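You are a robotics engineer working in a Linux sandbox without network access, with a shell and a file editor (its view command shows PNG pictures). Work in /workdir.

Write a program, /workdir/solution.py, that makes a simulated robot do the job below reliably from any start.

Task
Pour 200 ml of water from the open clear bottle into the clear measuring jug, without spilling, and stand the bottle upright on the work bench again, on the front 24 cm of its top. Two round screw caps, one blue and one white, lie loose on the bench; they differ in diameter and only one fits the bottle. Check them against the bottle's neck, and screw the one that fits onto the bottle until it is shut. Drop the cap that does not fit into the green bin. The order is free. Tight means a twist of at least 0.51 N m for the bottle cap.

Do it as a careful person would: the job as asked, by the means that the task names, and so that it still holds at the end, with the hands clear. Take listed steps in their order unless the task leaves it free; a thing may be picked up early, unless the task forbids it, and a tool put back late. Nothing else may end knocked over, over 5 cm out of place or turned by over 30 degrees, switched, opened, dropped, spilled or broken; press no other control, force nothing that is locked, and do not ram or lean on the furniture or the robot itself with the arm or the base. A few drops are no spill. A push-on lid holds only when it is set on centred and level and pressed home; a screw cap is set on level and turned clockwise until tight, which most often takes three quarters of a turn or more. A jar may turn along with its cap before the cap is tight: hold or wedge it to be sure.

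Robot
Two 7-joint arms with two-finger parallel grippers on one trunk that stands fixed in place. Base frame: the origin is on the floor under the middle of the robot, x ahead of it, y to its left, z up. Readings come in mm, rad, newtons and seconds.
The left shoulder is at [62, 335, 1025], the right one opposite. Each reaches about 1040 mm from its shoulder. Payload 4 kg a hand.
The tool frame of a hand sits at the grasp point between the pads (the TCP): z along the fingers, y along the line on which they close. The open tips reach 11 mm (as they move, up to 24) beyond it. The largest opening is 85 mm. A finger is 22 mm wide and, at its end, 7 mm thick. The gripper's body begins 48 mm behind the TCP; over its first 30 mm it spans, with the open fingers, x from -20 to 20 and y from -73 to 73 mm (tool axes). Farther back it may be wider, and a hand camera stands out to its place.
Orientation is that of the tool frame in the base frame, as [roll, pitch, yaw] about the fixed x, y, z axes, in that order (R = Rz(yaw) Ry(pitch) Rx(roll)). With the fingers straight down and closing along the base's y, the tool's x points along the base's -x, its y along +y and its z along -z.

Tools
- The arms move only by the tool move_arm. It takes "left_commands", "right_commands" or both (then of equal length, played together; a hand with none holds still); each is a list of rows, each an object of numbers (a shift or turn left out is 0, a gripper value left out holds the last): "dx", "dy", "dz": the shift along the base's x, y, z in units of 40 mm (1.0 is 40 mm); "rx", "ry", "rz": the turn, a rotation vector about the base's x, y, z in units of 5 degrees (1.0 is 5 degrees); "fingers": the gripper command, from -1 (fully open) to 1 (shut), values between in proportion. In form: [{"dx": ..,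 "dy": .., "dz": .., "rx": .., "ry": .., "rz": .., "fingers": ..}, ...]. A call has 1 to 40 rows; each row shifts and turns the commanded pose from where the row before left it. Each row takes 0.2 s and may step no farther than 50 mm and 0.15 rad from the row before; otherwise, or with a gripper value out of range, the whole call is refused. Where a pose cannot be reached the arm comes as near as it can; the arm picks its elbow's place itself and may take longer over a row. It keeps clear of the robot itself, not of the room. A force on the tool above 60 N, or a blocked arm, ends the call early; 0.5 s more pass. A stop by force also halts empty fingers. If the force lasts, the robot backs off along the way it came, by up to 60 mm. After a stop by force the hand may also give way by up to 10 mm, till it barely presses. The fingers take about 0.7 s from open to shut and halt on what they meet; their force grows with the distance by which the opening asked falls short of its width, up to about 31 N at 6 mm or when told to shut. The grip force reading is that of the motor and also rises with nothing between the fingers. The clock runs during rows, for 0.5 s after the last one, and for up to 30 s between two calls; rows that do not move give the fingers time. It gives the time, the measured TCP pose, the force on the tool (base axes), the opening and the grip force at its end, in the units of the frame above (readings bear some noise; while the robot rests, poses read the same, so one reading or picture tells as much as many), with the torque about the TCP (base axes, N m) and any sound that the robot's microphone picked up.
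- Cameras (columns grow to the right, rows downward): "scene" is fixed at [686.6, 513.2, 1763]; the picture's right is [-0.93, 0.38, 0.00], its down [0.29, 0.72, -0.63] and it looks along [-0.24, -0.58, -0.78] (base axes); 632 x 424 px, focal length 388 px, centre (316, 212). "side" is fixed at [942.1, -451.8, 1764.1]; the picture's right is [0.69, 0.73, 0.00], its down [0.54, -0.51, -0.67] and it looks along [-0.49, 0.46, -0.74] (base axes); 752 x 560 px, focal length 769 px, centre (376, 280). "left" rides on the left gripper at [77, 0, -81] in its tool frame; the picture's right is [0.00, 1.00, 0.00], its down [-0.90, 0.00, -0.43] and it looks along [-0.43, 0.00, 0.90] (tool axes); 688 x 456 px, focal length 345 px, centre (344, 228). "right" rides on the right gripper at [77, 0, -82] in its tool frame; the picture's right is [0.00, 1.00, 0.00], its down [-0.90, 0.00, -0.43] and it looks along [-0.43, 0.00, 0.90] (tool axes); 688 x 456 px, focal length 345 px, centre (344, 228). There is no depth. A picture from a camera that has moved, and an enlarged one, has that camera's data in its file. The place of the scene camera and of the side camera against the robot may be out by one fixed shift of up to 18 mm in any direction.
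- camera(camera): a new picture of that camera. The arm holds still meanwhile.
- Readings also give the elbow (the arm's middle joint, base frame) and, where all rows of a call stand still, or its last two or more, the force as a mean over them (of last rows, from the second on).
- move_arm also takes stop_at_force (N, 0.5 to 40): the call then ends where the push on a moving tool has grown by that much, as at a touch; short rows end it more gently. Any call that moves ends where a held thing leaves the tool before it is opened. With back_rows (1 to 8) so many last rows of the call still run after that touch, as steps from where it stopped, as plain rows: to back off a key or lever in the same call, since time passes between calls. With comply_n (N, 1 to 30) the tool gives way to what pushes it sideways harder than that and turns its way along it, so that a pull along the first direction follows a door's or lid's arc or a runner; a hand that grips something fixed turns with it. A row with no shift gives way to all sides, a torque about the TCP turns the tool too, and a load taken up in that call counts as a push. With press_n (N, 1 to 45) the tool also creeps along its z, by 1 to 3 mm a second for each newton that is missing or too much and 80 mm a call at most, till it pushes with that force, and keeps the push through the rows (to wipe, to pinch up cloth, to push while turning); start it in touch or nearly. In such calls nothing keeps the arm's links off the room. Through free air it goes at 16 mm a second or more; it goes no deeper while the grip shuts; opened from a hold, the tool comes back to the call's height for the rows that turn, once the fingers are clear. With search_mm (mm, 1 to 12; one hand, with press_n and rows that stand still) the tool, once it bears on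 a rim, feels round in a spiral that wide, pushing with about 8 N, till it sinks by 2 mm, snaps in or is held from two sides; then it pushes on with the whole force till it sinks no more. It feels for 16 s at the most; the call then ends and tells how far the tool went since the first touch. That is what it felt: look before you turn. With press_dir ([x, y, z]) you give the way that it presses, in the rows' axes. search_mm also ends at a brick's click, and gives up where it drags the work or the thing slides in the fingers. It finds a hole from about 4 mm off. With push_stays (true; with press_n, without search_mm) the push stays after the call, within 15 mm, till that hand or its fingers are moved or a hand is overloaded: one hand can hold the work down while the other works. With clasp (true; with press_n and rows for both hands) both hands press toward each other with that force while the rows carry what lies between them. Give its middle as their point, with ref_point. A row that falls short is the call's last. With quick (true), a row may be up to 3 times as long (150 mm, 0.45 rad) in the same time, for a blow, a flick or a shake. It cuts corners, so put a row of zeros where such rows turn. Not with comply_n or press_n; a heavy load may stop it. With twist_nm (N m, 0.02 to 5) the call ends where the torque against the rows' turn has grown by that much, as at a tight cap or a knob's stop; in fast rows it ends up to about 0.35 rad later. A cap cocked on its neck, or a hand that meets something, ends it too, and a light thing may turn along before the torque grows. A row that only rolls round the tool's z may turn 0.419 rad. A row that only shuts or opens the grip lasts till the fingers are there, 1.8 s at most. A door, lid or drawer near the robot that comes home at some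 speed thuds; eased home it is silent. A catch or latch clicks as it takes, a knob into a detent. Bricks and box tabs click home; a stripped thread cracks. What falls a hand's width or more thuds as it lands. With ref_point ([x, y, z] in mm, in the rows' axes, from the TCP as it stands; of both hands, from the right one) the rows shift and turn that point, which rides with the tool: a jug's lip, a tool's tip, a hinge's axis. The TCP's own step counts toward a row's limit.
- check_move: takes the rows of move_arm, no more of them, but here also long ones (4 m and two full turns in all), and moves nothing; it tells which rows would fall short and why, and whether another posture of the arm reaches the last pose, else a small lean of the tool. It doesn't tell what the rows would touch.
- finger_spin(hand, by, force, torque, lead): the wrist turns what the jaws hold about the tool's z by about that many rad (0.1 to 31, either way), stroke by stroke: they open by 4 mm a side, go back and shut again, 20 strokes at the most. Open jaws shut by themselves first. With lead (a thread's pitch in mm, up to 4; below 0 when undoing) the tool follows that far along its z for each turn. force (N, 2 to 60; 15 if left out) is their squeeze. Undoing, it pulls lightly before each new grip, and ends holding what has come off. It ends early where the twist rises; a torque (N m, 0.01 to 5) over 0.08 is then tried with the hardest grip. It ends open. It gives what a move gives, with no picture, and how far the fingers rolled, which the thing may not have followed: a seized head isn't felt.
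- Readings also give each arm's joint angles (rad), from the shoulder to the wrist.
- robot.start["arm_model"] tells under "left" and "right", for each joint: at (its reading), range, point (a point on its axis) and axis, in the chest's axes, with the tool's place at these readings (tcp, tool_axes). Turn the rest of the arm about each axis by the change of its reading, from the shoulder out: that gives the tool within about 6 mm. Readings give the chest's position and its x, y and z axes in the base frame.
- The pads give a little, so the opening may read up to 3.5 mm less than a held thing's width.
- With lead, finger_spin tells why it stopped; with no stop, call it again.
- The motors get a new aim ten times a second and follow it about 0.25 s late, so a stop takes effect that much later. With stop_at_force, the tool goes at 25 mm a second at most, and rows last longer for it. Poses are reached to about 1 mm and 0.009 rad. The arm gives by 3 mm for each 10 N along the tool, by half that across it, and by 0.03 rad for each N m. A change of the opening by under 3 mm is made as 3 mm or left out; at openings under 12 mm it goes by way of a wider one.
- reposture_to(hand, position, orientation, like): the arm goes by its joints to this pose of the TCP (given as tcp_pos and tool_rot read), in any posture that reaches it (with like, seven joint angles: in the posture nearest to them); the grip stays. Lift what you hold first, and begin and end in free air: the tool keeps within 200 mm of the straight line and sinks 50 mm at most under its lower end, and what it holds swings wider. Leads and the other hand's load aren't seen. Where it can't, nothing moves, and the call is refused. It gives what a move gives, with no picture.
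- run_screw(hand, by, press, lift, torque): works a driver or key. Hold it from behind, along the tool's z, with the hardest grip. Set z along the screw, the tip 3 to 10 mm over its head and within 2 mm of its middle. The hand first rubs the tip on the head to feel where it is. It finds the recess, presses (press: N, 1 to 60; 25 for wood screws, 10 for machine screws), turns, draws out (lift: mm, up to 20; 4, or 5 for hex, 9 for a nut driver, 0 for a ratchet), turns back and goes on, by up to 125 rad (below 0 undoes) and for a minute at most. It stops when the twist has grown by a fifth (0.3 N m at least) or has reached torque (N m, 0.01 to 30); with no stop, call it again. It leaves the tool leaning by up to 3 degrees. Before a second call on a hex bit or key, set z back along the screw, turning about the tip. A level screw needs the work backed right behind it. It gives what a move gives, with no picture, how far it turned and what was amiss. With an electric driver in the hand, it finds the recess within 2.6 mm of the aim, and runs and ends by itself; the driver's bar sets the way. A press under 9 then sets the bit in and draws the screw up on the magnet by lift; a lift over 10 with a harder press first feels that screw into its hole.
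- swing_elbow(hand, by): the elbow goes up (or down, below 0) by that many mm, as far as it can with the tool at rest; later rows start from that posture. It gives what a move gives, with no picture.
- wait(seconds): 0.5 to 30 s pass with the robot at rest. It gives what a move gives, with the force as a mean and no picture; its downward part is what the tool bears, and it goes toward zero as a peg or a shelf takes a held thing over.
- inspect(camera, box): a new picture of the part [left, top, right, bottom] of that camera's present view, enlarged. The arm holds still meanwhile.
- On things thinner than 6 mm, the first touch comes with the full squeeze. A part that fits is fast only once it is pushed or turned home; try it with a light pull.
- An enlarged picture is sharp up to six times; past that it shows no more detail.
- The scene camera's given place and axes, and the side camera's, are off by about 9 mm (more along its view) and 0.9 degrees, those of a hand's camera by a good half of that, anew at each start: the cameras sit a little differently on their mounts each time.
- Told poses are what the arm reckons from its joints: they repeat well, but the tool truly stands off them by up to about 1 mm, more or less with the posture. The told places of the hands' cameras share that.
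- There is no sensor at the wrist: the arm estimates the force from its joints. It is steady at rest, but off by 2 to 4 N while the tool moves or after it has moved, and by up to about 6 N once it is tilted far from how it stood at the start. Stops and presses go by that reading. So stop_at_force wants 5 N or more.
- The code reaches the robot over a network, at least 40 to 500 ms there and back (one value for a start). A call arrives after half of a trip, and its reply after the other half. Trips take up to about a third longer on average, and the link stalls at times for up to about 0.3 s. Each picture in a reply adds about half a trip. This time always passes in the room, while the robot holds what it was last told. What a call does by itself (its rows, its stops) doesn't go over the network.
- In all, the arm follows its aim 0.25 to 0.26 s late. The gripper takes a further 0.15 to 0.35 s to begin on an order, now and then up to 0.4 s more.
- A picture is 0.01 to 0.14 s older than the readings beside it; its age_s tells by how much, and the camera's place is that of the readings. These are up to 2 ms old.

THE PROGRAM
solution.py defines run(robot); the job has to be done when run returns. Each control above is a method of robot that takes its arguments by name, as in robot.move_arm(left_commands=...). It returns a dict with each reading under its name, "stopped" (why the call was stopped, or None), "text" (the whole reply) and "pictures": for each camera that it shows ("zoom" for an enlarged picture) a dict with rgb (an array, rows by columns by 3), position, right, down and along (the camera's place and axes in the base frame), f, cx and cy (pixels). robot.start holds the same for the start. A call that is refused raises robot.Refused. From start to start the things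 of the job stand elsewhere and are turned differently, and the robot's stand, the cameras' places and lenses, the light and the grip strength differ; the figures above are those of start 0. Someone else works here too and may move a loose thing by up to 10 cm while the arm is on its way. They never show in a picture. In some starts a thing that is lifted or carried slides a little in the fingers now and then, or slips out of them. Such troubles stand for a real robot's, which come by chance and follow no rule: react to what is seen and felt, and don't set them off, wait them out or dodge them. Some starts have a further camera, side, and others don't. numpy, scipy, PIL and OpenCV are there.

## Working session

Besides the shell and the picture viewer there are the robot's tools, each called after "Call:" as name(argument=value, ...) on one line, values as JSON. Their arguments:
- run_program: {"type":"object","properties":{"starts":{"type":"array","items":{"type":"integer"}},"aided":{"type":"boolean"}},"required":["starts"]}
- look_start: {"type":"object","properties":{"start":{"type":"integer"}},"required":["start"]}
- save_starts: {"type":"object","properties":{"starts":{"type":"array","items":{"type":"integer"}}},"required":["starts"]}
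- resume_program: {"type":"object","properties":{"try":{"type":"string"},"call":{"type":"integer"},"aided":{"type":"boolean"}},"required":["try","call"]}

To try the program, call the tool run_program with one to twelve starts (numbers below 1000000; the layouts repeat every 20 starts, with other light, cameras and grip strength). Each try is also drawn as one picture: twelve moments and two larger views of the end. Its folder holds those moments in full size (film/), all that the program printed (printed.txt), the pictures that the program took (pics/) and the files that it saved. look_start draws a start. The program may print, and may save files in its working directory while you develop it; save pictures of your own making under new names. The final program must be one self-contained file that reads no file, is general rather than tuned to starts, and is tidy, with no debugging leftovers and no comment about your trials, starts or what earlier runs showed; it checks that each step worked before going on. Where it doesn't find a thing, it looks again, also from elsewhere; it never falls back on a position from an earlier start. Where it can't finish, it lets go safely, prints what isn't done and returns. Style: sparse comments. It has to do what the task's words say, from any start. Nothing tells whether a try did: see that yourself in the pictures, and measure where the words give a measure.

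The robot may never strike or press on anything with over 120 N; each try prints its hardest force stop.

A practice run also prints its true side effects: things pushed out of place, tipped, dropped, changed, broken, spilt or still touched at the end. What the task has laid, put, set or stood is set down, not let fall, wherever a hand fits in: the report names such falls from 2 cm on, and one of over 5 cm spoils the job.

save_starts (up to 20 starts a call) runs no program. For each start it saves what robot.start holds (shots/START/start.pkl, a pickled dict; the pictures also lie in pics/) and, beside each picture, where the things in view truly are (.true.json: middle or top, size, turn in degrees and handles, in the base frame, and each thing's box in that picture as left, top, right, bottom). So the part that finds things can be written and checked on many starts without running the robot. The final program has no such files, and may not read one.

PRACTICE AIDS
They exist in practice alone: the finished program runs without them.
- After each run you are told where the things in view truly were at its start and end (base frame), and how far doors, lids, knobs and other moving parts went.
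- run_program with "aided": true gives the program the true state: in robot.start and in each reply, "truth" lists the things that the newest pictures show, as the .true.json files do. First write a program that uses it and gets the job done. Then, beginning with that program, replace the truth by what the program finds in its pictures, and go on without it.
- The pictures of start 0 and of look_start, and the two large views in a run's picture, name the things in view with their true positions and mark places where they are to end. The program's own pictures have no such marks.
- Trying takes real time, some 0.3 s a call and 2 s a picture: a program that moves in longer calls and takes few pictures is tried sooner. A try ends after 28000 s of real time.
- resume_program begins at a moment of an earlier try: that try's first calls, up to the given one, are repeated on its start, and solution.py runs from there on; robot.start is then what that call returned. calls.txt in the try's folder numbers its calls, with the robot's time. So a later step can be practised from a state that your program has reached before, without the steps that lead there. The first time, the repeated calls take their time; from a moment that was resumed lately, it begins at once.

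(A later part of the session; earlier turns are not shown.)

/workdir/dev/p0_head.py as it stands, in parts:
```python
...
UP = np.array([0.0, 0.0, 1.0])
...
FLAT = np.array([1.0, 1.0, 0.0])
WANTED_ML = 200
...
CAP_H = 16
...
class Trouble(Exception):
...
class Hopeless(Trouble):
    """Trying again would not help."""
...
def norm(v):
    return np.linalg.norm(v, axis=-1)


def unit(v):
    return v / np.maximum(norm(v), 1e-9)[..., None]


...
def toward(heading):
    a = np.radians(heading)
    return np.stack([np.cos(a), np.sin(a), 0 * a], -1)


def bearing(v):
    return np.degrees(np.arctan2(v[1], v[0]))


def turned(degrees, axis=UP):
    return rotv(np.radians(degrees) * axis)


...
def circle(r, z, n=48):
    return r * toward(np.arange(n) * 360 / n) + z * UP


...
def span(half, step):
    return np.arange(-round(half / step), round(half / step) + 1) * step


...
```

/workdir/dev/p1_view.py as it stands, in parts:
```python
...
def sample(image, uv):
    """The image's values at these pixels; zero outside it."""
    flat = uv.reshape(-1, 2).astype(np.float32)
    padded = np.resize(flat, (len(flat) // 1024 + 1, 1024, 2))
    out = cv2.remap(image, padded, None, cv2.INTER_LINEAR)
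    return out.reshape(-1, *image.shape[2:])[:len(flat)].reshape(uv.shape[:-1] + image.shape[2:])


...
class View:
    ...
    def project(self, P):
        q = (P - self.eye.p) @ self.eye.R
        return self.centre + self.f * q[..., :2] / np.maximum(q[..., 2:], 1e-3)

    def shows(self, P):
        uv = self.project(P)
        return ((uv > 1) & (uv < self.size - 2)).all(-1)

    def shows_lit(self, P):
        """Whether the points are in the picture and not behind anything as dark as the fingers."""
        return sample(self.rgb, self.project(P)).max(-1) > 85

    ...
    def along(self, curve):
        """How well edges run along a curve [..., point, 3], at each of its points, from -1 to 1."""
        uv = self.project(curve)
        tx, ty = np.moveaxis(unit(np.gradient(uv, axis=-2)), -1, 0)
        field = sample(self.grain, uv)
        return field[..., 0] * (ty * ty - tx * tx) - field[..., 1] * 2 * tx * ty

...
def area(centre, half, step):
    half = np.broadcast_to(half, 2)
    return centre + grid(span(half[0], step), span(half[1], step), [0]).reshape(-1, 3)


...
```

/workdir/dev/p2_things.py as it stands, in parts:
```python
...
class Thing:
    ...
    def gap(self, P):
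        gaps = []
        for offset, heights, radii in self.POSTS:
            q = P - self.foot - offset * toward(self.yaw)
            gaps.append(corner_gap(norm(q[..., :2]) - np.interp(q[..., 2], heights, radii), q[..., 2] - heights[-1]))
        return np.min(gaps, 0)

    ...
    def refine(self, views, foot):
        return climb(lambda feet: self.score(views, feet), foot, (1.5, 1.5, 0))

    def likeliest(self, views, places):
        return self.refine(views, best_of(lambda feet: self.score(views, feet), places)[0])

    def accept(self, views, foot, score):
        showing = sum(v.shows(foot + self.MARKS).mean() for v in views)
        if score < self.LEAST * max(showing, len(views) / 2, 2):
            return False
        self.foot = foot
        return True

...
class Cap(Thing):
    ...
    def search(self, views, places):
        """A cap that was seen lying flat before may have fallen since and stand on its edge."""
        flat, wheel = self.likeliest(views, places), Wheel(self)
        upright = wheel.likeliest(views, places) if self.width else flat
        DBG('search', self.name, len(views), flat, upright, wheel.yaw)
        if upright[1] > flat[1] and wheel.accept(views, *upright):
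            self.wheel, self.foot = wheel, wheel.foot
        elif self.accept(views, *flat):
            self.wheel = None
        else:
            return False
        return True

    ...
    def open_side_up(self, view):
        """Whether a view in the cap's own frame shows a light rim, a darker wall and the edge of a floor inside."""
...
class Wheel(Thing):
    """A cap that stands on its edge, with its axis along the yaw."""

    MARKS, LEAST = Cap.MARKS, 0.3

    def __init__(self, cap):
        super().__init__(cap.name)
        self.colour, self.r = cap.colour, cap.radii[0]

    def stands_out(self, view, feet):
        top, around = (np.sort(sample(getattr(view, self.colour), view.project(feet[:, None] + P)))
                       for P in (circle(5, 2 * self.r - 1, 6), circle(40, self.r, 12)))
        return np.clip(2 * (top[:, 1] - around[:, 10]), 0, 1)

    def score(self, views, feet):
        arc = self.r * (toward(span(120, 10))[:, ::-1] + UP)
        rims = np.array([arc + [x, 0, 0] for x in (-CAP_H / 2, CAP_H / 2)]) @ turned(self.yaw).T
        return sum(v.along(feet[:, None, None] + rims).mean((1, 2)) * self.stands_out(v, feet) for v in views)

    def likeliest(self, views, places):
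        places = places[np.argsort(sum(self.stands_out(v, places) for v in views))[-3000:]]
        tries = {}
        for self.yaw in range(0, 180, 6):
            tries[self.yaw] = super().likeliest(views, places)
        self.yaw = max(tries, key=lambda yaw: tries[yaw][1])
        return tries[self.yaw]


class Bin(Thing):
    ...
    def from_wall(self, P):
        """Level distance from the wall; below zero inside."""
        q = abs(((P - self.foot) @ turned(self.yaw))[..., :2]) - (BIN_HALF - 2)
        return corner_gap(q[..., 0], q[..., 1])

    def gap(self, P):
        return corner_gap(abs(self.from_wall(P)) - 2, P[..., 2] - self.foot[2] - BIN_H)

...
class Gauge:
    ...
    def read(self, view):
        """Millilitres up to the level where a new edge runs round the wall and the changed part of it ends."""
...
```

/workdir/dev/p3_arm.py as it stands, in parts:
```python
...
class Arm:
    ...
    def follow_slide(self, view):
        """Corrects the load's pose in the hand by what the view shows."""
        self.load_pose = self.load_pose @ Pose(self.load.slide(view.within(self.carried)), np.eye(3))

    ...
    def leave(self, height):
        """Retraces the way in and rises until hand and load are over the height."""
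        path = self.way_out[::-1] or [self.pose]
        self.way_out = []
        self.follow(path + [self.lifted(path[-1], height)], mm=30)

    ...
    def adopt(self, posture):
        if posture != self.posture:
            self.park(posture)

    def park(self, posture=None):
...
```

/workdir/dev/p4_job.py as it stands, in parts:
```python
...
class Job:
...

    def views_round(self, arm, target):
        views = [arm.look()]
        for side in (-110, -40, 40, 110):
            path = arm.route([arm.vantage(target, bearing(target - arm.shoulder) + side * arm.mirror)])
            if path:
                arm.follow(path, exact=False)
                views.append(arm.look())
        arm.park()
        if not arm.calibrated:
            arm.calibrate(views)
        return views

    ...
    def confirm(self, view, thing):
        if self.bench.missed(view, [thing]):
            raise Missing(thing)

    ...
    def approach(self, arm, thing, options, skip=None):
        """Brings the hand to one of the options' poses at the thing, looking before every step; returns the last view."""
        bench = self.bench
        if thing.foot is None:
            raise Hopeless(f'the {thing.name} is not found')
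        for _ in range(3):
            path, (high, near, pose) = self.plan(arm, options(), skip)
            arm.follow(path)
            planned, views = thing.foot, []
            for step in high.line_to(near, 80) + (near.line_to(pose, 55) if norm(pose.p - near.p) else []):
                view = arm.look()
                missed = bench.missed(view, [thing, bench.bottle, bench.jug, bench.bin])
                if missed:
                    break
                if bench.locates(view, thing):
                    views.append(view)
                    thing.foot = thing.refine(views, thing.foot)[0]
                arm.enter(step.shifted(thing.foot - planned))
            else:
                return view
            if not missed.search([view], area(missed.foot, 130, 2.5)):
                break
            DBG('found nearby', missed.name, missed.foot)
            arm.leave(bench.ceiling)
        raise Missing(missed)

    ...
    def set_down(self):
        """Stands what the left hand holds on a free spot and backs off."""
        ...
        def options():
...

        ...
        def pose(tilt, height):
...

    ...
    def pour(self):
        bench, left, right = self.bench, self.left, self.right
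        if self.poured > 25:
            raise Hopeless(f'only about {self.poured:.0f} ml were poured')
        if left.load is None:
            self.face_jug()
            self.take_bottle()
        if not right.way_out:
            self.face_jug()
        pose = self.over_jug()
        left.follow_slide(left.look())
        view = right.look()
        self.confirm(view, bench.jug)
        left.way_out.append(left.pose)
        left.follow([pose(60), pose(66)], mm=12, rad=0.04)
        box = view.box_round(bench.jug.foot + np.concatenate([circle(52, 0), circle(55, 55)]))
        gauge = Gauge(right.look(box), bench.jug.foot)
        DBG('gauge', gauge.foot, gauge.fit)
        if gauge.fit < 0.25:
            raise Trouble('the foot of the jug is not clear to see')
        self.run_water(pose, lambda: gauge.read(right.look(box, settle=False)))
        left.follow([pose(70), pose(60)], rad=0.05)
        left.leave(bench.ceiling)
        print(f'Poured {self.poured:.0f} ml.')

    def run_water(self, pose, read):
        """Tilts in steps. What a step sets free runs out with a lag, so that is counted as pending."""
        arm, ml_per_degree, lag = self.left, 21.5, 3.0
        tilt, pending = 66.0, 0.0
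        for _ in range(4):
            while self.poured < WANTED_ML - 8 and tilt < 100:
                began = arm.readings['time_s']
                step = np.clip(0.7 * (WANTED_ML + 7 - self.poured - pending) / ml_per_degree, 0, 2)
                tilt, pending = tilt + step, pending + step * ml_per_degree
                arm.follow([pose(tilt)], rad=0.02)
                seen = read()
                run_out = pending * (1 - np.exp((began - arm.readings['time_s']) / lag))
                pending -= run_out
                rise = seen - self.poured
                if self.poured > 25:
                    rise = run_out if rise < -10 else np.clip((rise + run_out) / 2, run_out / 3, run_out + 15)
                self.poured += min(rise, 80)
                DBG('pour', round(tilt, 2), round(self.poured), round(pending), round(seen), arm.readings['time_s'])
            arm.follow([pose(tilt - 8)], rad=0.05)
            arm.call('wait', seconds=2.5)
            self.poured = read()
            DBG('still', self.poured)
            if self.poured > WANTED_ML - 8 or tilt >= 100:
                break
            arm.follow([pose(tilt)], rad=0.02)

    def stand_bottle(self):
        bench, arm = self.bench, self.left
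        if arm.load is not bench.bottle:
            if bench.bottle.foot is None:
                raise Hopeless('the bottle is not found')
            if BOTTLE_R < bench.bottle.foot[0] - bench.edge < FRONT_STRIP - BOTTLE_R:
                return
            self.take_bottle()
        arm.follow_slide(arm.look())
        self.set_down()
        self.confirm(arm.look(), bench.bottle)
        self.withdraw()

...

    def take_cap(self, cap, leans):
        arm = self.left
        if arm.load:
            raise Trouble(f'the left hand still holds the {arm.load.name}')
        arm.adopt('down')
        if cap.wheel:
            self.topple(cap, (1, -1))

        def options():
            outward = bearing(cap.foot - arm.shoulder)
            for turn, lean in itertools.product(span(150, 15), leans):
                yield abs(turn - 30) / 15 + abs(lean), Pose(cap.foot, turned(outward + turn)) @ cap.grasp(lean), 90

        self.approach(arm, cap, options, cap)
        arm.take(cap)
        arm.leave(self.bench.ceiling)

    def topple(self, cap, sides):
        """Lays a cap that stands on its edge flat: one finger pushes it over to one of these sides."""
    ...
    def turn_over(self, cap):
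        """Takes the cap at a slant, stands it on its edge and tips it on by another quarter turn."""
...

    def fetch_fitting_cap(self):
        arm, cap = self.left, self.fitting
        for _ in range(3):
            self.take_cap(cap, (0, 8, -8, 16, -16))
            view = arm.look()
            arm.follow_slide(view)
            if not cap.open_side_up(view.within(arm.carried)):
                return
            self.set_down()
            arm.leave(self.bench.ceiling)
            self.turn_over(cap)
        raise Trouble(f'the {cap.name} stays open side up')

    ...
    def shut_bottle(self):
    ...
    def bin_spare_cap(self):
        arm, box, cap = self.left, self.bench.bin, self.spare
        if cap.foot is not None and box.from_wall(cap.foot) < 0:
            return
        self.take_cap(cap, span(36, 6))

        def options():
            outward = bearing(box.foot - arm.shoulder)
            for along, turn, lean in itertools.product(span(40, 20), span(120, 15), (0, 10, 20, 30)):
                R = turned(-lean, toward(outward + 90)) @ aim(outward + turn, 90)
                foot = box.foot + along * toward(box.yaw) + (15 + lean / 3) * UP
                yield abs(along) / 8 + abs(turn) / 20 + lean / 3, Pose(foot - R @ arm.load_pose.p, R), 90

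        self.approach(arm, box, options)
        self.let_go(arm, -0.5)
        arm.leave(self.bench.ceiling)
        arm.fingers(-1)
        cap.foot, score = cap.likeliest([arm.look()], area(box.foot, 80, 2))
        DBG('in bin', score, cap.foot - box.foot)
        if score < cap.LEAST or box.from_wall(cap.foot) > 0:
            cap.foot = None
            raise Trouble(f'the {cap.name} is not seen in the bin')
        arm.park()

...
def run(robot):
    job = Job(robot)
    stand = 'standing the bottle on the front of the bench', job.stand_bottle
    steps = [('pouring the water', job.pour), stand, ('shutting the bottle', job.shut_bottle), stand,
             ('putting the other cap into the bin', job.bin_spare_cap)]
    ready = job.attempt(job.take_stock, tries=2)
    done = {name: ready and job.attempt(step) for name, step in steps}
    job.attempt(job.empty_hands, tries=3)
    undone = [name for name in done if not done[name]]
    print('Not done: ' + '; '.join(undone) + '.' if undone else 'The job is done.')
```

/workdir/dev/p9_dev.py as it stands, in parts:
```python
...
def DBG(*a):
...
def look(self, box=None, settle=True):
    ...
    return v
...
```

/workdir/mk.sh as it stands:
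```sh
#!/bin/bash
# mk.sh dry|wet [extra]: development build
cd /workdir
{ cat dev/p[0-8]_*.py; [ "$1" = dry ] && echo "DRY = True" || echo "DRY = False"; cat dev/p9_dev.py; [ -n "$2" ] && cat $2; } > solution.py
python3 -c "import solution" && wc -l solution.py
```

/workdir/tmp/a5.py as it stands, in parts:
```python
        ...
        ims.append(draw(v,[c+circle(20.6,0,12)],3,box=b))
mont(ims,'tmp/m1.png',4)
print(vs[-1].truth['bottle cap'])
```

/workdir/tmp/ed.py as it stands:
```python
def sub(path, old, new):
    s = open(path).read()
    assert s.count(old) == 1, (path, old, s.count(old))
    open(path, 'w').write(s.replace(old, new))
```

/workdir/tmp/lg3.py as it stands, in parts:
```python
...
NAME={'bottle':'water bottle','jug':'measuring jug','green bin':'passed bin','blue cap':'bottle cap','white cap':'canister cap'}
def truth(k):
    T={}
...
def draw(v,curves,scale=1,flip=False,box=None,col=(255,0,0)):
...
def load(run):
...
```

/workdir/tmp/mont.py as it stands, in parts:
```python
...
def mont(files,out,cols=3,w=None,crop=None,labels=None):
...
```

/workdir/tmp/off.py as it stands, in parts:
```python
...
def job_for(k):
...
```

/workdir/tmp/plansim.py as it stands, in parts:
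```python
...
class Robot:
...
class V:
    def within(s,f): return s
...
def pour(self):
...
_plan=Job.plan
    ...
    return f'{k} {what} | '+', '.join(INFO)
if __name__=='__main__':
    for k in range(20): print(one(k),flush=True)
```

```bash
cd /workdir; cat > tmp/a6.py <<'E'
from lg3 import *
vs,calls=load(sys.argv[1])
for i,c in enumerate(calls[int(sys.argv[2]):int(sys.argv[3])],int(sys.argv[2])):
    r=c[4]
    if c[0] in('wait','camera') and len(sys.argv)<5: continue
    print(i,c[0],c[1],c[2][-32:],len(c[3].get(c[1]+'_commands',[])),np.round(r.get(c[1]+'_tcp_pos',0)),np.round(np.degrees(r.get(c[1]+'_tool_rot',0))),r.get(c[1]+'_grip_width'),np.array(r.get(c[1]+'_joint angles',0)),(r.get('stopped') or '')[:80], r['text'][:150] if c[0]=='check_move' else '', [t['centre'] for t in r.get('truth',[]) if t['name']=='canister cap'])
E
python3 tmp/a6.py 017_start10 208 238 | cut -c1-330
```

```text
208 check_move left empt/drop/take_cap/approach/plan 5 0 0.0 None 0  every row is in reach [[430.0, -130.0, 888.0]]
209 move_arm left attempt/drop/take_cap/approach 22 [ 354. -100. 1125.] [-180.  -52.  -22.] 85.2 [ 1.6   0.14  0.26  1.85  1.    0.84 -1.55]   [[430.0, -130.0, 888.0]]
212 move_arm left attempt/drop/take_cap/approach 3 [ 354.  -99. 1069.] [-180.  -52.  -22.] 85.2 [ 1.6   0.21  0.28  1.97  1.14  0.74 -1.77]   [[430.0, -130.0, 888.0]]
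215 move_arm left attempt/drop/take_cap/approach 3 [ 354.  -99. 1014.] [-180.  -52.  -22.] 85.2 [ 1.66  0.3   0.36  2.07  1.31  0.63 -2.02]   [[430.0, -130.0, 888.0]]
218 move_arm left attempt/drop/take_cap/approach 3 [ 354. -100.  960.] [-180.  -52.  -22.] 85.2 [ 1.66  0.42  0.38  2.14  1.54  0.56 -2.34]   [[430.0, -130.0, 888.0]]
221 move_arm left attempt/drop/take_cap/approach 3 [ 387. -112.  932.] [-180.  -52.  -22.] 85.2 [ 1.59  0.53  0.41  2.1   1.71  0.48 -2.49]   [[430.0, -130.0, 888.0]]
224 move_arm left attempt/drop/take_cap/approach 3 [ 420. -126.  905.] [-180.  -52.  -22.] 85.2 [ 1.49  0.62  0.38  2.05  1.87  0.45 -2.62]   [[430.0, -130.0, 888.0]]
225 move_arm left attempt/drop/take_cap 1 [ 420. -126.  905.] [-180.  -52.  -22.] 47.1 [ 1.49  0.62  0.38  2.05  1.87  0.45 -2.62]   [[430.0, -130.0, 888.0]]
226 move_arm left attempt/drop/take_cap 14 [ 354.  -99. 1128.] [180. -52. -22.] 47.1 [ 1.61  0.13  0.28  1.85  0.99  0.84 -1.54]   [[365.0, -103.0, 1111.0]]
227 move_arm left attempt/drop 15 [ 522.   53. 1123.] [-179.    9.  -43.] 47.1 [ 0.53  0.76 -0.13  0.49  0.14  2.05  0.18]   [[516.0, 60.0, 1105.0]]
228 move_arm left attempt/drop 1 [ 522.   53. 1123.] [-179.    9.  -43.] 85.2 [ 0.53  0.76 -0.13  0.49  0.14  2.05  0.18]   [[358.0, 199.0, 888.0]]
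229 move_arm left attempt/drop/forget 3 [ 522.   53. 1123.] [-179.    9.  -43.] 85.2 [ 0.53  0.76 -0.13  0.49  0.14  2.05  0.18]   [[358.0, 199.0, 888.0]]
230 move_arm right attempt/recover/clear_hands 1 [ 410. -400. 1200.] [-180.   -0.  -60.] 85.2 [ 0.79  0.21  1.3   1.27 -0.21  1.81 -0.59]   [[358.0, 199.0, 888.0]]
231 move_arm left mpt/recover/clear_hands/withdraw 3 [ 496.   70. 1126.] [-179.    9.  -43.] 85.2 [ 0.51  0.64 -0.15  0.72  0.13  1.95  0.17]   [[358.0, 199.0, 888.0]]
232 check_move left mpt/recover/clear_hands/withdraw 2 0 0.0 None 0  every row is in reach [[358.0, 199.0, 888.0]]
233 move_arm left mpt/recover/clear_hands/withdraw 13 [ 410.  400. 1201.] [180.   0.  60.] 85.2 [ 0.04  0.12  0.29  1.24 -0.04  1.79 -0.8 ]   [[358.0, 199.0, 888.0]]
234 move_arm right mpt/recover/clear_hands/withdraw 2 [ 410. -400. 1200.] [-180.   -0.  -60.] 85.2 [ 0.79  0.21  1.3   1.27 -0.21  1.81 -0.59]   [[358.0, 199.0, 888.0]]
235 check_move right mpt/recover/clear_hands/withdraw 1 0 0.0 None 0  every row is in reach [[358.0, 199.0, 888.0]]
236 move_arm right mpt/recover/clear_hands/withdraw 1 [ 410. -400. 1200.] [-180.   -0.  -60.] 85.2 [ 0.79  0.21  1.3   1.27 -0.21  1.81 -0.59]   [[358.0, 199.0, 888.0]]
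237 move_arm left attempt/recover/clear_hands 1 [ 410.  400. 1201.] [180.   0.  60.] 85.2 [ 0.04  0.11  0.29  1.24 -0.04  1.79 -0.8 ]   [[358.0, 199.0, 888.0]]
```

```bash
cd /workdir; cat > tmp/a7.py <<'E'
from lg3 import *
def groups_of(run):
    vs,calls=load(run); groups=[];last=None
    for i,v in enumerate(vs):
        if 'views_round' in v.tag:
            if last!=i-1 or (v.side=='left' and groups[-1][-1].side=='right'): groups.append([])
            groups[-1].append(v); last=i
    return groups
if __name__=='__main__':
  ims=[]
  for run in ('017_start7','017_start0'):
    g=groups_of(run)[1]; t=g[-1].truth['canister cap']; c=np.r_[t['centre'][:2],880.]
    cap=Cap('white',0); cap.radii=(23.9,); w=Wheel(cap); w.yaw=60
    f,s=w.refine(g,c); print(f,s,c)
    for v in g:
        if not v.shows(c): continue
        arc = w.r * (toward(span(120, 10))[:, ::-1] + UP)
        rims = np.array([arc + [x, 0, 0] for x in (-CAP_H / 2, CAP_H / 2)]) @ turned(w.yaw).T
        top, around = (np.sort(sample(v.white, v.project(f + P))) for P in (circle(5, 2 * w.r - 1, 6), circle(40, w.r, 12)))
        print(v.side, v.along(f+rims).mean(1), top[1]-around[[6,8,10]])
        u=v.project(c+24*UP); b=np.r_[np.maximum(u-50,0),np.maximum(u-50,0)+100]
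        ims.append(draw(v,[],2.5,box=b))
  mont(ims,'tmp/m1.png',5)
E
python3 tmp/a7.py
```

```text
[476.76 305.26 880.  ] 1.4464851415677686 [477. 307. 880.]
left [0.63 0.53] [1.65 1.29 1.01]
left [0.19 0.27] [-7.19 -7.5  -7.66]
left [0.49 0.36] [0.62 0.55 0.5 ]
left [0.37 0.51] [0.59 0.57 0.56]
left [0.43 0.58] [-0.03 -0.16 -0.24]
right [0.05 0.03] [-25.95 -26.03 -26.14]
right [0.2  0.04] [-0.41 -0.59 -1.07]
[477.1 304.4 880. ] 2.430993751678953 [478. 305. 880.]
left [0.64 0.47] [2.09 1.63 1.26]
left [0.63 0.21] [1.22 0.67 0.5 ]
left [0.64 0.38] [0.72 0.67 0.57]
left [0.47 0.62] [0.72 0.7  0.61]
left [0.34 0.46] [0.81 0.78 0.51]
right [0.21 0.23] [-8.62 -9.17 -9.6 ]
```

View /workdir/tmp/m1.png

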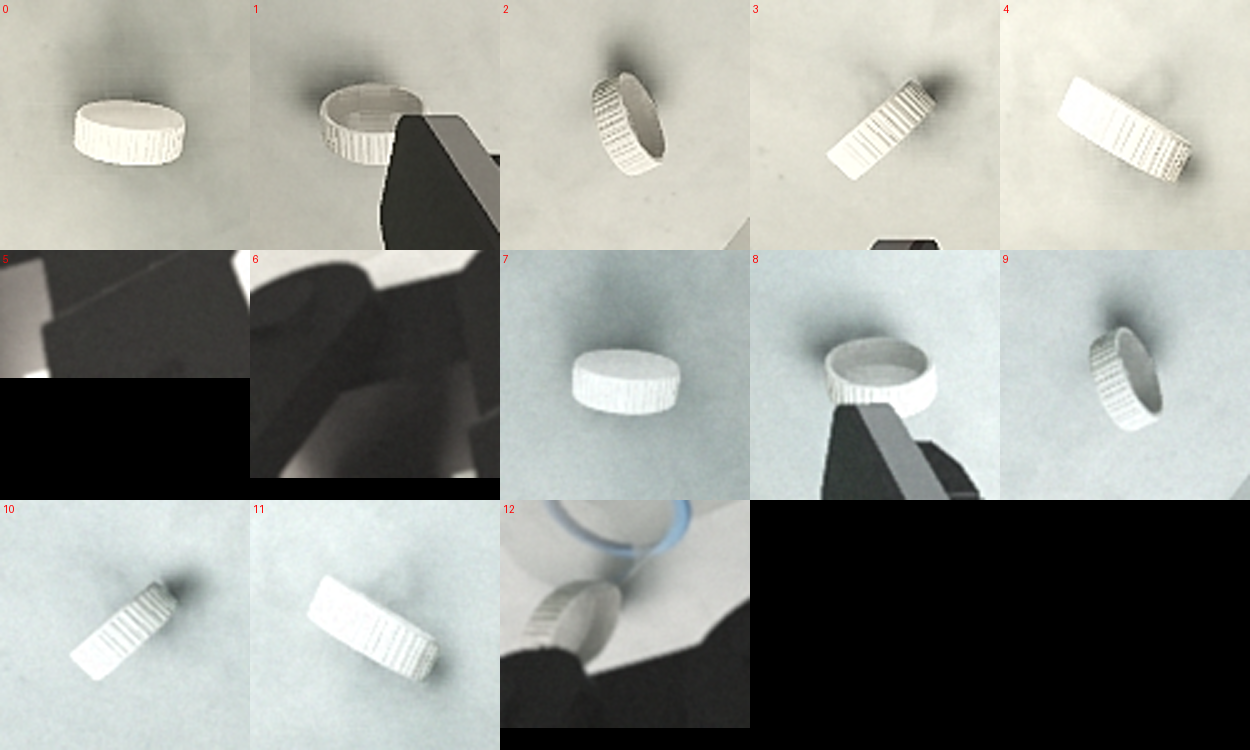

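```bash
cd /workdir; cat > tmp/a8.py <<'E'
from lg3 import *
from a7 import groups_of
def mk(i,j,slack):
    class W(Wheel):
        def stands_out(self, view, feet):
            image=getattr(view, self.colour)
            top, around = (np.sort(sample(image, view.project(feet[:, None] + P)))
                           for P in (circle(5, 2 * self.r - 1, 6), circle(40, self.r, 12)))
            return np.clip(2 * (top[:, i] - around[:,j])+slack*(self.colour=='white'), 0, 1)
    return W
for run,k,col in [('017_start7',1,'white'),('017_start7',2,'white'),('017_start2',1,'white'),('015_start18',1,'white'),('014_start15',2,'white'),('014_start17',0,'white'),('017_start10',1,'blue'),('016_start17',4,'blue')][int(sys.argv[1])::2]:
    g=groups_of(run)[k]; cap=Cap(col,0); cap.radii=(23.9 if col=='white' else 20.6,)
    t=g[-1].truth[NAME[col+' cap']]; c=np.r_[t['centre'][:2],880.]
    places=area(np.array([600,-30,880.]),(280,690),3); out=[]
    for kind in ((1,10,0),(3,10,0),(2,10,.5),(3,10,.5)):
        w=mk(*kind)(cap); r=lambda f,s: f'{s:.2f}/{s/max(sum(v.shows_lit(f+cap.MARKS).mean() for v in g),len(g)/2):.2f}'
        out.append((r(*w.likeliest(g,area(c,9,3))) if t['tilt']==90 else '-')+' FP '+r(*w.likeliest(g,places[norm(places-c)>40])))
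    print(run,k,col,' | '.join(out),flush=True)
E
python3 tmp/a8.py 0 > tmp/o0.txt & python3 tmp/a8.py 1 > tmp/o1.txt; wait; cat tmp/o0.txt tmp/o1.txt
```

```text
017_start7 1 white 1.45/0.29 FP 0.98/0.20 | 1.78/0.36 FP 1.32/0.26 | 1.89/0.38 FP 1.25/0.25 | 2.03/0.41 FP 1.34/0.27
017_start2 1 white 2.40/0.40 FP 1.02/0.20 | 2.42/0.41 FP 1.38/0.28 | 2.42/0.41 FP 0.96/0.19 | 2.42/0.41 FP 1.40/0.28
014_start15 2 white - FP 1.08/0.22 | - FP 1.62/0.18 | - FP 1.13/0.23 | - FP 1.13/0.23
017_start10 1 blue 2.74/0.55 FP 0.79/0.13 | 2.74/0.55 FP 1.06/0.14 | 2.74/0.55 FP 0.80/0.13 | 2.74/0.55 FP 1.06/0.14
017_start7 2 white 1.66/0.33 FP 1.18/0.17 | 1.86/0.37 FP 1.38/0.20 | 2.11/0.42 FP 1.37/0.20 | 2.21/0.44 FP 1.38/0.20
015_start18 1 white 3.37/0.49 FP 0.87/0.17 | 3.80/0.55 FP 1.09/0.22 | 3.74/0.54 FP 0.82/0.16 | 3.80/0.55 FP 0.95/0.19
014_start17 0 white - FP 0.85/0.17 | - FP 1.35/0.27 | - FP 1.35/0.27 | - FP 1.39/0.28
016_start17 4 blue - FP 0.54/0.12 | - FP 1.08/0.23 | - FP 0.60/0.13 | - FP 1.08/0.23
```

```bash
cd /workdir; python3 - <<'E'
import sys; sys.path.insert(0,'tmp')
from ed import sub
p='dev/p2_things.py'
sub(p,"MARKS, LEAST = Cap.MARKS, 0.3\n","MARKS, LEAST = Cap.MARKS, 0.32\n")
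sub(p,"self.colour, self.r = cap.colour, cap.radii[0]","self.colour, self.shade, self.r = cap.colour, cap.shade / 8, cap.radii[0]")
sub(p,"(top[:, 1] - around[:, 10])","(top[:, 2] + self.shade - around[:, 10])")
sub(p,"showing = sum(v.shows(foot + self.MARKS).mean() for v in views)","showing = sum(v.shows_lit(foot + self.MARKS).mean() for v in views)")
E
cat tmp/plansim.py; cat tmp/ps2.py
```

```text
exec(open('/workdir/tmp/off.py').read())
import sys
class Robot:
    class Refused(Exception): pass
    def __init__(s,k):
        s.start=pickle.load(open(f'/workdir/shots/{k}/start.pkl','rb')); s.P={x:tool(s.start,x) for x in('left','right')}
    def out(s):
        d={'stopped':None,'text':'every row is in reach','time_s':0,'fingers rolled':0,'strokes':1}
        for x,P in s.P.items(): d[x+'_tcp_pos']=P.p; d[x+'_tool_rot']=Rot.from_matrix(P.R).as_euler('xyz')
        return d
    def check_move(s,**a): return s.out()
    def wait(s,**a): return s.out()
    def finger_spin(s,**a): return dict(s.out(),stopped='t')
    def reposture_to(s,hand,position,orientation,like): s.P[hand]=Pose(np.array(position),Rot.from_euler('xyz',orientation).as_matrix()); return s.out()
    def move_arm(s,**a):
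        for x in s.P:
            for r in a.get(x+'_commands',[]):
                g=lambda n:np.array([r.get(c,0) for c in n],float)
                s.P[x]=Pose(s.P[x].p+40*g(('dx','dy','dz')),rotv(np.radians(5)*g(('rx','ry','rz')))@s.P[x].R)
        return s.out()
Arm.look=lambda self,*a,**k:None; Arm.grips=lambda self,t:True; Arm.follow_slide=lambda self,v:None
def td(self,depth):
    b=JOB.bench; goal=b.z+(SEAT_Z+1 if self.carried.p[2]>b.z+150 else 0)
    self.follow([self.pose.shifted(UP*(goal-self.carried.p[2]))]); return True
Arm.touch_down=td
Bench.missed=lambda *a:None; Bench.locates=lambda *a:False
Job.cap_on_neck=lambda self:0
def osu(self,v):
    f,self.flip=getattr(self,'flip',False),False; return f
Cap.open_side_up=osu
Cap.likeliest=lambda self,v,p:(self.foot,1)
View.within=None
class V:
    def within(s,f): return s
Arm.look=lambda self,*a,**k:V()
def pour(self):
    self.face_jug(); self.take_bottle(); pose=self.over_jug()
    lip=self.bench.gap(np.concatenate([pose(t).place(self.left.body) for t in (60,70,80,90,98)]))
    P=np.concatenate([pose(t).place(self.left.body) for t in (60,80,98)]); Q=self.right.pose.place(HAND)
    INFO.append(f"pourgap {lip:.0f} lipz {(pose(85)@self.left.load_pose).place(np.array([0,-NECK_R,BOTTLE_H]))[2]-880:.0f} arms {norm(P[::3,None]-Q[::3]).min():.0f}")
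    self.left.leave(self.bench.ceiling)
Job.pour=pour
_plan=Job.plan
def plan(self,arm,options,skip):
    name=sys._getframe(1).f_code.co_name
    if name=='approach': name=sys._getframe(2).f_code.co_name
    try: path,way=_plan(self,arm,options,skip)
    except Trouble: INFO.append('FAIL '+name); raise
    gap=min(self.bench.gap(np.concatenate([s.place(arm.body) for s in a.line_to(e,30)]),sk) for a,e,sk in ((way[0],way[1],None),(way[1],way[2],skip)))
    gg=self.bench.gear_gap(np.r_[arm.sweep(*way[:2]),arm.sweep(*way[1:])])
    INFO.append(f'{name} {gap:.0f}/{gg:.0f}'+(f' h{bearing(way[2].R[:,1])+90:.0f} d{np.degrees(np.arcsin(-way[2].R[2,2].clip(-1,1))):.0f}' if name in('take_bottle','bin_spare_cap') else '')); return path,way
Job.plan=plan
def overlap(b,t):
    pts={'bottle':circle(36,8,16),'jug':np.concatenate([circle(60,140,16),[[105,0,100],[-70,0,140]]]),'green bin':Bin.RIM.reshape(-1,3)*[1,1,.2]}.get(t.name,circle(24,8,12))
    P=Pose(t.foot,turned(t.yaw)).place(pts)
    if min(o.gap(P).min() for o in b.things if o is not t)<10: return True
    if t is not b.bin and b.bin.from_wall(t.foot)<0: return True
    y0=Y0
    if (P[:,0]<b.edge+10).any(): return True
    if ((P[:,0]>b.edge+280)&(P[:,1]<y0-160)).any(): return True   # tester
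    if ((P[:,0]>b.edge+375)&(P[:,1]<y0+110)).any(): return True   # reader
    if ((P[:,0]>b.edge+268)&(P[:,1]>y0+272)).any(): return True   # red bin
    return False
def one(k,seed=None,flip=False,which=None):
    global JOB,INFO,Y0
    INFO=[]; j=job_for(k); r=Robot(k)
    for a in j.arms: a.robot=r
    JOB=j; b=j.bench; Y0=b.caps[0].foot[1]-120; what=''
    if seed is not None:
        rng=np.random.default_rng(seed*100+k); t=b.things[rng.integers(5) if which is None else which]; f=t.foot
        for _ in range(200):
            t.foot=f+rng.uniform(50,100)*toward(rng.uniform(0,360))
            if not overlap(b,t): break
        else: t.foot=f
        what=f'{t.name}->{(t.foot-[b.edge,0,0])[:2].round()}'
    b.caps[0].flip=flip
    try:
        for a in j.arms: a.park()
        for step in (j.pour,j.stand_bottle,j.shut_bottle,j.bin_spare_cap): step()
    except Trouble as e: INFO.append('!! '+str(e))
    return f'{k} {what} | '+', '.join(INFO)
if __name__=='__main__':
    for k in range(20): print(one(k),flush=True)
import sys
__name__='x'
exec(open('/workdir/tmp/plansim.py').read())
n=bad=0
for seed in range(int(sys.argv[1]),int(sys.argv[2])):
    for k in range(20):
        s=one(k,seed,flip=len(sys.argv)>3); n+=1
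        if '!!' in s: bad+=1; print(seed,s,flush=True)
print(bad,'of',n)
```

```bash
cd /workdir; cat tmp/off.py | head -30; cat > tmp/ps3.py <<'E'
import sys
__name__='x'
exec(open('/workdir/tmp/plansim.py').read())
class Done(Exception): pass
def app(self,arm,thing,options,skip=None):
    _plan(self,arm,options(),skip); raise Done
tot={}
for k in range(int(sys.argv[1]),20,4):
    INFO=[]; j=job_for(k); r=Robot(k)
    for a in j.arms: a.robot=r
    JOB=j; b=j.bench; Y0=b.caps[0].foot[1]-120
    for a in j.arms: a.park()
    j.pour(); j.stand_bottle(); j.left.adopt('down')
    j.approach=app.__get__(j)
    rng=np.random.default_rng(k)
    for cap,a,e in ((b.caps[0],b.caps[0].foot.copy(),b.bottle.foot),(b.caps[1],b.caps[1].foot.copy(),b.bin.foot)):
        n=0
        while n<14:
            f=a+rng.uniform(0,1.1)*(e-a)+np.r_[rng.normal(0,45,2),0]; cap.foot=f
            g=min(o.gap(f+8*UP) for o in b.standing if o is not cap)
            if f[0]<b.edge+10 or b.bin.from_wall(f)<0 or g<5: continue
            if g<cap.radii[0]:   # push it out to touching
                o=min((o for o in b.standing if o is not cap),key=lambda o:o.gap(f+8*UP))
                d=unit(np.array([o.gap(f+8*UP+v)-o.gap(f+8*UP-v) for v in np.eye(3)])*FLAT); f=f+d*(cap.radii[0]-g); cap.foot=f; g=cap.radii[0]
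            n+=1; res={}
            def tr(name,fn):
                try: fn()
                except Done: res[name]=1
                except Trouble: res[name]=0
                t=tot.setdefault((cap.name,name),[0,0]); t[0]+=res[name]; t[1]+=1
            cap.wheel=None
            if cap is b.caps[0]:
                tr('l16',lambda:j.take_cap(cap,(0,8,-8,16,-16))); tr('l52',lambda:j.take_cap(cap,(52,)))
            tr('l36',lambda:j.take_cap(cap,span(36,6)))
            cap.wheel=Wheel(cap); cap.wheel.foot,cap.wheel.yaw=f,rng.uniform(0,180)
            tr('topple',lambda:j.topple(cap,(1,-1)))
            near=min((o for o in b.standing if o is not cap),key=lambda o:o.gap(f+8*UP))
            if not all(res.values()): print(k,cap.name,(f-[b.edge,0,0])[:2].round(),near.name,round(g),res,round(cap.wheel.yaw),flush=True)
        cap.foot=a if cap is b.caps[1] else None; cap.wheel=None
print(tot)
E
(timeout 550 python3 tmp/ps3.py 0 > tmp/o0.txt 2>&1 &  timeout 550 python3 tmp/ps3.py 1 > tmp/o1.txt 2>&1; wait); cat tmp/o0.txt tmp/o1.txt
```

```text
exec(open('/workdir/tmp/lg3.py').read())
def DBG(*a): pass
class Fake:
    class Refused(Exception): pass
def job_for(k):
    r=Fake(); r.start=pickle.load(open(f'/workdir/shots/{k}/start.pkl','rb'))
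    j=Job(r); T=truth(k); b=j.bench; b.middle[2]=880
    for t in b.things:
        t.foot=foot_of(T,t.name); t.yaw=T[NAME[t.name]]['yaw']
    b.edge=T['bottle cap']['centre'][0]-103
    b.caps[0].radii,b.caps[1].radii=(20.7,),(23.7,); b.caps[0].width,b.caps[1].width=42,48
    j.fitting,j.spare=b.caps
    return j
def rate(j,arm,options,skip):
    out=[]
    for cost,pose,run_up in options:
        near=pose.back(run_up)
        if arm.strain(pose) or arm.strain(near): out.append((cost,pose,run_up,None,(arm.strain(pose),arm.strain(near)))); continue
        way=[arm.lifted(near,j.bench.ceiling),near,pose]
        gap=min(j.bench.gap(np.concatenate([s.place(arm.body) for s in a.line_to(e,30)]),sk) for a,e,sk in ((way[0],near,None),(near,pose,skip)))
        out.append((cost,pose,run_up,gap,way))
    return out
0 blue cap [ 76. 240.] bottle 33 {'l16': 1, 'l52': 1, 'l36': 1, 'topple': 0} 97
0 blue cap [100. 244.] bottle 21 {'l16': 0, 'l52': 1, 'l36': 1, 'topple': 0} 64
0 blue cap [176. 294.] bottle 30 {'l16': 0, 'l52': 0, 'l36': 0, 'topple': 1} 61
0 blue cap [ 85. 249.] bottle 21 {'l16': 0, 'l52': 1, 'l36': 1, 'topple': 0} 112
0 blue cap [139. 236.] bottle 35 {'l16': 1, 'l52': 0, 'l36': 1, 'topple': 1} 27
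0 blue cap [ 53. 278.] bottle 25 {'l16': 0, 'l52': 0, 'l36': 1, 'topple': 1} 104
0 blue cap [ 92. 246.] bottle 21 {'l16': 0, 'l52': 1, 'l36': 1, 'topple': 1} 170
4 blue cap [121. 237.] bottle 27 {'l16': 0, 'l52': 1, 'l36': 1, 'topple': 1} 177
4 blue cap [ 41. 291.] bottle 33 {'l16': 1, 'l52': 0, 'l36': 1, 'topple': 1} 48
4 blue cap [153. 260.] bottle 23 {'l16': 0, 'l52': 0, 'l36': 1, 'topple': 0} 86
4 blue cap [ 84. 250.] bottle 21 {'l16': 0, 'l52': 1, 'l36': 1, 'topple': 0} 97
4 white cap [230. 111.] green bin 24 {'l36': 1, 'topple': 0} 67
8 blue cap [100. 204.] bottle 21 {'l16': 0, 'l52': 1, 'l36': 1, 'topple': 0} 67
8 blue cap [ 74. 202.] bottle 33 {'l16': 1, 'l52': 1, 'l36': 1, 'topple': 0} 21
8 blue cap [ 53. 284.] bottle 25 {'l16': 0, 'l52': 0, 'l36': 1, 'topple': 0} 113
8 white cap [314.  -3.] green bin 27 {'l36': 0, 'topple': 0} 33
12 blue cap [166. 375.] bottle 21 {'l16': 0, 'l52': 0, 'l36': 0, 'topple': 0} 97
12 blue cap [133. 432.] bottle 21 {'l16': 0, 'l52': 0, 'l36': 1, 'topple': 0} 170
16 blue cap [161. 335.] bottle 26 {'l16': 0, 'l52': 0, 'l36': 1, 'topple': 0} 29
16 blue cap [128. 354.] bottle 21 {'l16': 0, 'l52': 1, 'l36': 1, 'topple': 1} 156
16 blue cap [141. 347.] bottle 21 {'l16': 0, 'l52': 1, 'l36': 1, 'topple': 0} 67
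16 blue cap [167. 300.] bottle 21 {'l16': 0, 'l52': 0, 'l36': 0, 'topple': 0} 138
16 blue cap [ 99. 237.] bottle 28 {'l16': 0, 'l52': 1, 'l36': 1, 'topple': 0} 35
16 white cap [496. 246.] green bin 24 {'l36': 0, 'topple': 0} 113
16 white cap [337.  85.] green bin 31 {'l36': 1, 'topple': 0} 59
16 white cap [341.  92.] green bin 24 {'l36': 0, 'topple': 0} 64
{('blue cap', 'l16'): [53, 70], ('blue cap', 'l52'): [60, 70], ('blue cap', 'l36'): [67, 70], ('blue cap', 'topple'): [56, 70], ('white cap', 'l36'): [67, 70], ('white cap', 'topple'): [65, 70]}
1 blue cap [146. 217.] bottle 21 {'l16': 0, 'l52': 0, 'l36': 0, 'topple': 0} 95
1 blue cap [ 54. 239.] bottle 24 {'l16': 0, 'l52': 1, 'l36': 1, 'topple': 0} 1
1 white cap [200. -97.] jug 179 {'l36': 1, 'topple': 0} 76
1 white cap [319.  69.] green bin 24 {'l36': 0, 'topple': 0} 38
1 white cap [317.  64.] green bin 28 {'l36': 0, 'topple': 0} 156
1 white cap [296.  69.] green bin 24 {'l36': 0, 'topple': 0} 76
5 blue cap [ 50. 309.] bottle 32 {'l16': 1, 'l52': 1, 'l36': 1, 'topple': 0} 51
5 blue cap [ 48. 331.] bottle 26 {'l16': 0, 'l52': 0, 'l36': 1, 'topple': 1} 126
5 blue cap [175. 371.] bottle 36 {'l16': 1, 'l52': 0, 'l36': 1, 'topple': 1} 133
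5 white cap [265. 162.] green bin 24 {'l36': 1, 'topple': 0} 35
9 blue cap [170. 235.] green bin 27 {'l16': 1, 'l52': 0, 'l36': 1, 'topple': 1} 150
9 white cap [334. 212.] green bin 24 {'l36': 0, 'topple': 0} 152
9 white cap [293.  -7.] green bin 78 {'l36': 1, 'topple': 0} 88
13 blue cap [169. 334.] bottle 23 {'l16': 0, 'l52': 0, 'l36': 0, 'topple': 0} 133
13 blue cap [105. 281.] bottle 24 {'l16': 0, 'l52': 1, 'l36': 1, 'topple': 0} 72
13 blue cap [140. 390.] bottle 22 {'l16': 0, 'l52': 1, 'l36': 1, 'topple': 0} 163
17 blue cap [116. 191.] bottle 33 {'l16': 1, 'l52': 0, 'l36': 1, 'topple': 0} 113
17 blue cap [126. 188.] bottle 38 {'l16': 1, 'l52': 0, 'l36': 1, 'topple': 1} 22
17 white cap [351. -26.] green bin 101 {'l36': 1, 'topple': 0} 44
17 white cap [317.  26.] green bin 40 {'l36': 1, 'topple': 0} 141
17 white cap [245.  16.] green bin 24 {'l36': 0, 'topple': 1} 48
{('blue cap', 'l16'): [64, 70], ('blue cap', 'l52'): [63, 70], ('blue cap', 'l36'): [68, 70], ('blue cap', 'topple'): [63, 70], ('white cap', 'l36'): [65, 70], ('white cap', 'topple'): [61, 70]}
```

```bash
cd /workdir; python3 - <<'E'
import sys; sys.path.insert(0,'tmp')
from ed import sub
p='dev/p4_job.py'
sub(p,"""        for _ in range(3):
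            self.take_cap(cap, (0, 8, -8, 16, -16))
            view = arm.look()
            arm.follow_slide(view)
            if not cap.open_side_up(view.within(arm.carried)):
                return
            self.set_down()
            arm.leave(self.bench.ceiling)
            self.turn_over(cap)
        raise Trouble(f'the {cap.name} stays open side up')
""","""        for _ in range(4):
            self.take_cap(cap)
            steep, view = arm.pose.R[2, 2] < -0.94, arm.look()
            arm.follow_slide(view)
            if steep and not cap.open_side_up(view.within(arm.carried)):
                return
            self.set_down()
            arm.leave(self.bench.ceiling)
            if steep:
                self.turn_over(cap)
        raise Trouble(f'the {cap.name} cannot be held open side down')
""")
sub(p,"    def fetch_fitting_cap(self):\n","    def fetch_fitting_cap(self):\n        \"\"\"Takes the cap from above and open side down; if need be it is first moved to a free spot or turned over.\"\"\"\n")
sub(p,"def take_cap(self, cap, leans):","def take_cap(self, cap, leans=range(-36, 37, 6)):")
sub(p,"self.take_cap(cap, span(36, 6))","self.take_cap(cap)")
sub(p,"""        if self.poured > 25:
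            raise Hopeless(f'only about {self.poured:.0f} ml were poured')
        if left.load is None:""","""        if left.load is None:""")
sub(p,"""    def pour(self):
        bench, left, right = self.bench, self.left, self.right
""","""    def fill_jug(self):
        if self.poured < 25:
            self.pour()
        if abs(self.poured - WANTED_ML) > 15:
            raise Hopeless(f'the jug holds about {self.poured:.0f} ml')
        print(f'Poured {self.poured:.0f} ml.')

    def pour(self):
        bench, left, right = self.bench, self.left, self.right
""")
sub(p,"""        left.leave(bench.ceiling)
        print(f'Poured {self.poured:.0f} ml.')
""","""        left.leave(bench.ceiling)
""")
sub(p,"""                raise Hopeless('the bottle is not found')
""","""                raise Hopeless('the bottle is not found')
            self.confirm(arm.look(), bench.bottle)
""")
sub(p,"""    steps = [('pouring the water', job.pour), stand, ('shutting the bottle', job.shut_bottle), stand,
             ('putting the other cap into the bin', job.bin_spare_cap)]
""","""    steps = [('pouring the water', job.fill_jug), stand, ('shutting the bottle', job.shut_bottle),
             ('putting the other cap into the bin', job.bin_spare_cap), stand]
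""")
sub('dev/p2_things.py',"DBG('search', self.name, len(views), flat, upright, wheel.yaw)","DBG('search', self.name, len(views), flat, upright, wheel.yaw) if self.width else None")
E
cat > tmp/ps4.py <<'E'
import sys
__name__='x'
exec(open('/workdir/tmp/plansim.py').read())
INFO=[]; j=job_for(18); r=Robot(18)
for a in j.arms: a.robot=r
JOB=j; b=j.bench
for a in j.arms: a.park()
j.pour(); j.stand_bottle(); j.shut_bottle()
cap=j.spare; cap.foot=np.array([587,109,880.]); cap.wheel=Wheel(cap); cap.wheel.foot,cap.wheel.yaw=cap.foot,144
P=[]; f=Arm.follow
def follow(s,path,**k): P.append(path[-1]); f(s,path,**k)
Arm.follow=follow
j.topple(cap,(1,-1)); print(INFO[-1]); print([(p.p.round(),round(bearing(p.R[:,1])+90)) for p in P[-3:]])
E
python3 tmp/ps4.py; ./mk.sh wet
```

```text
topple 14/24
[(array([597.,  40., 927.]), 174), (array([565.,  63., 927.]), 174), (array([ 565.,   63., 1125.]), 174)]
1471 solution.py
```

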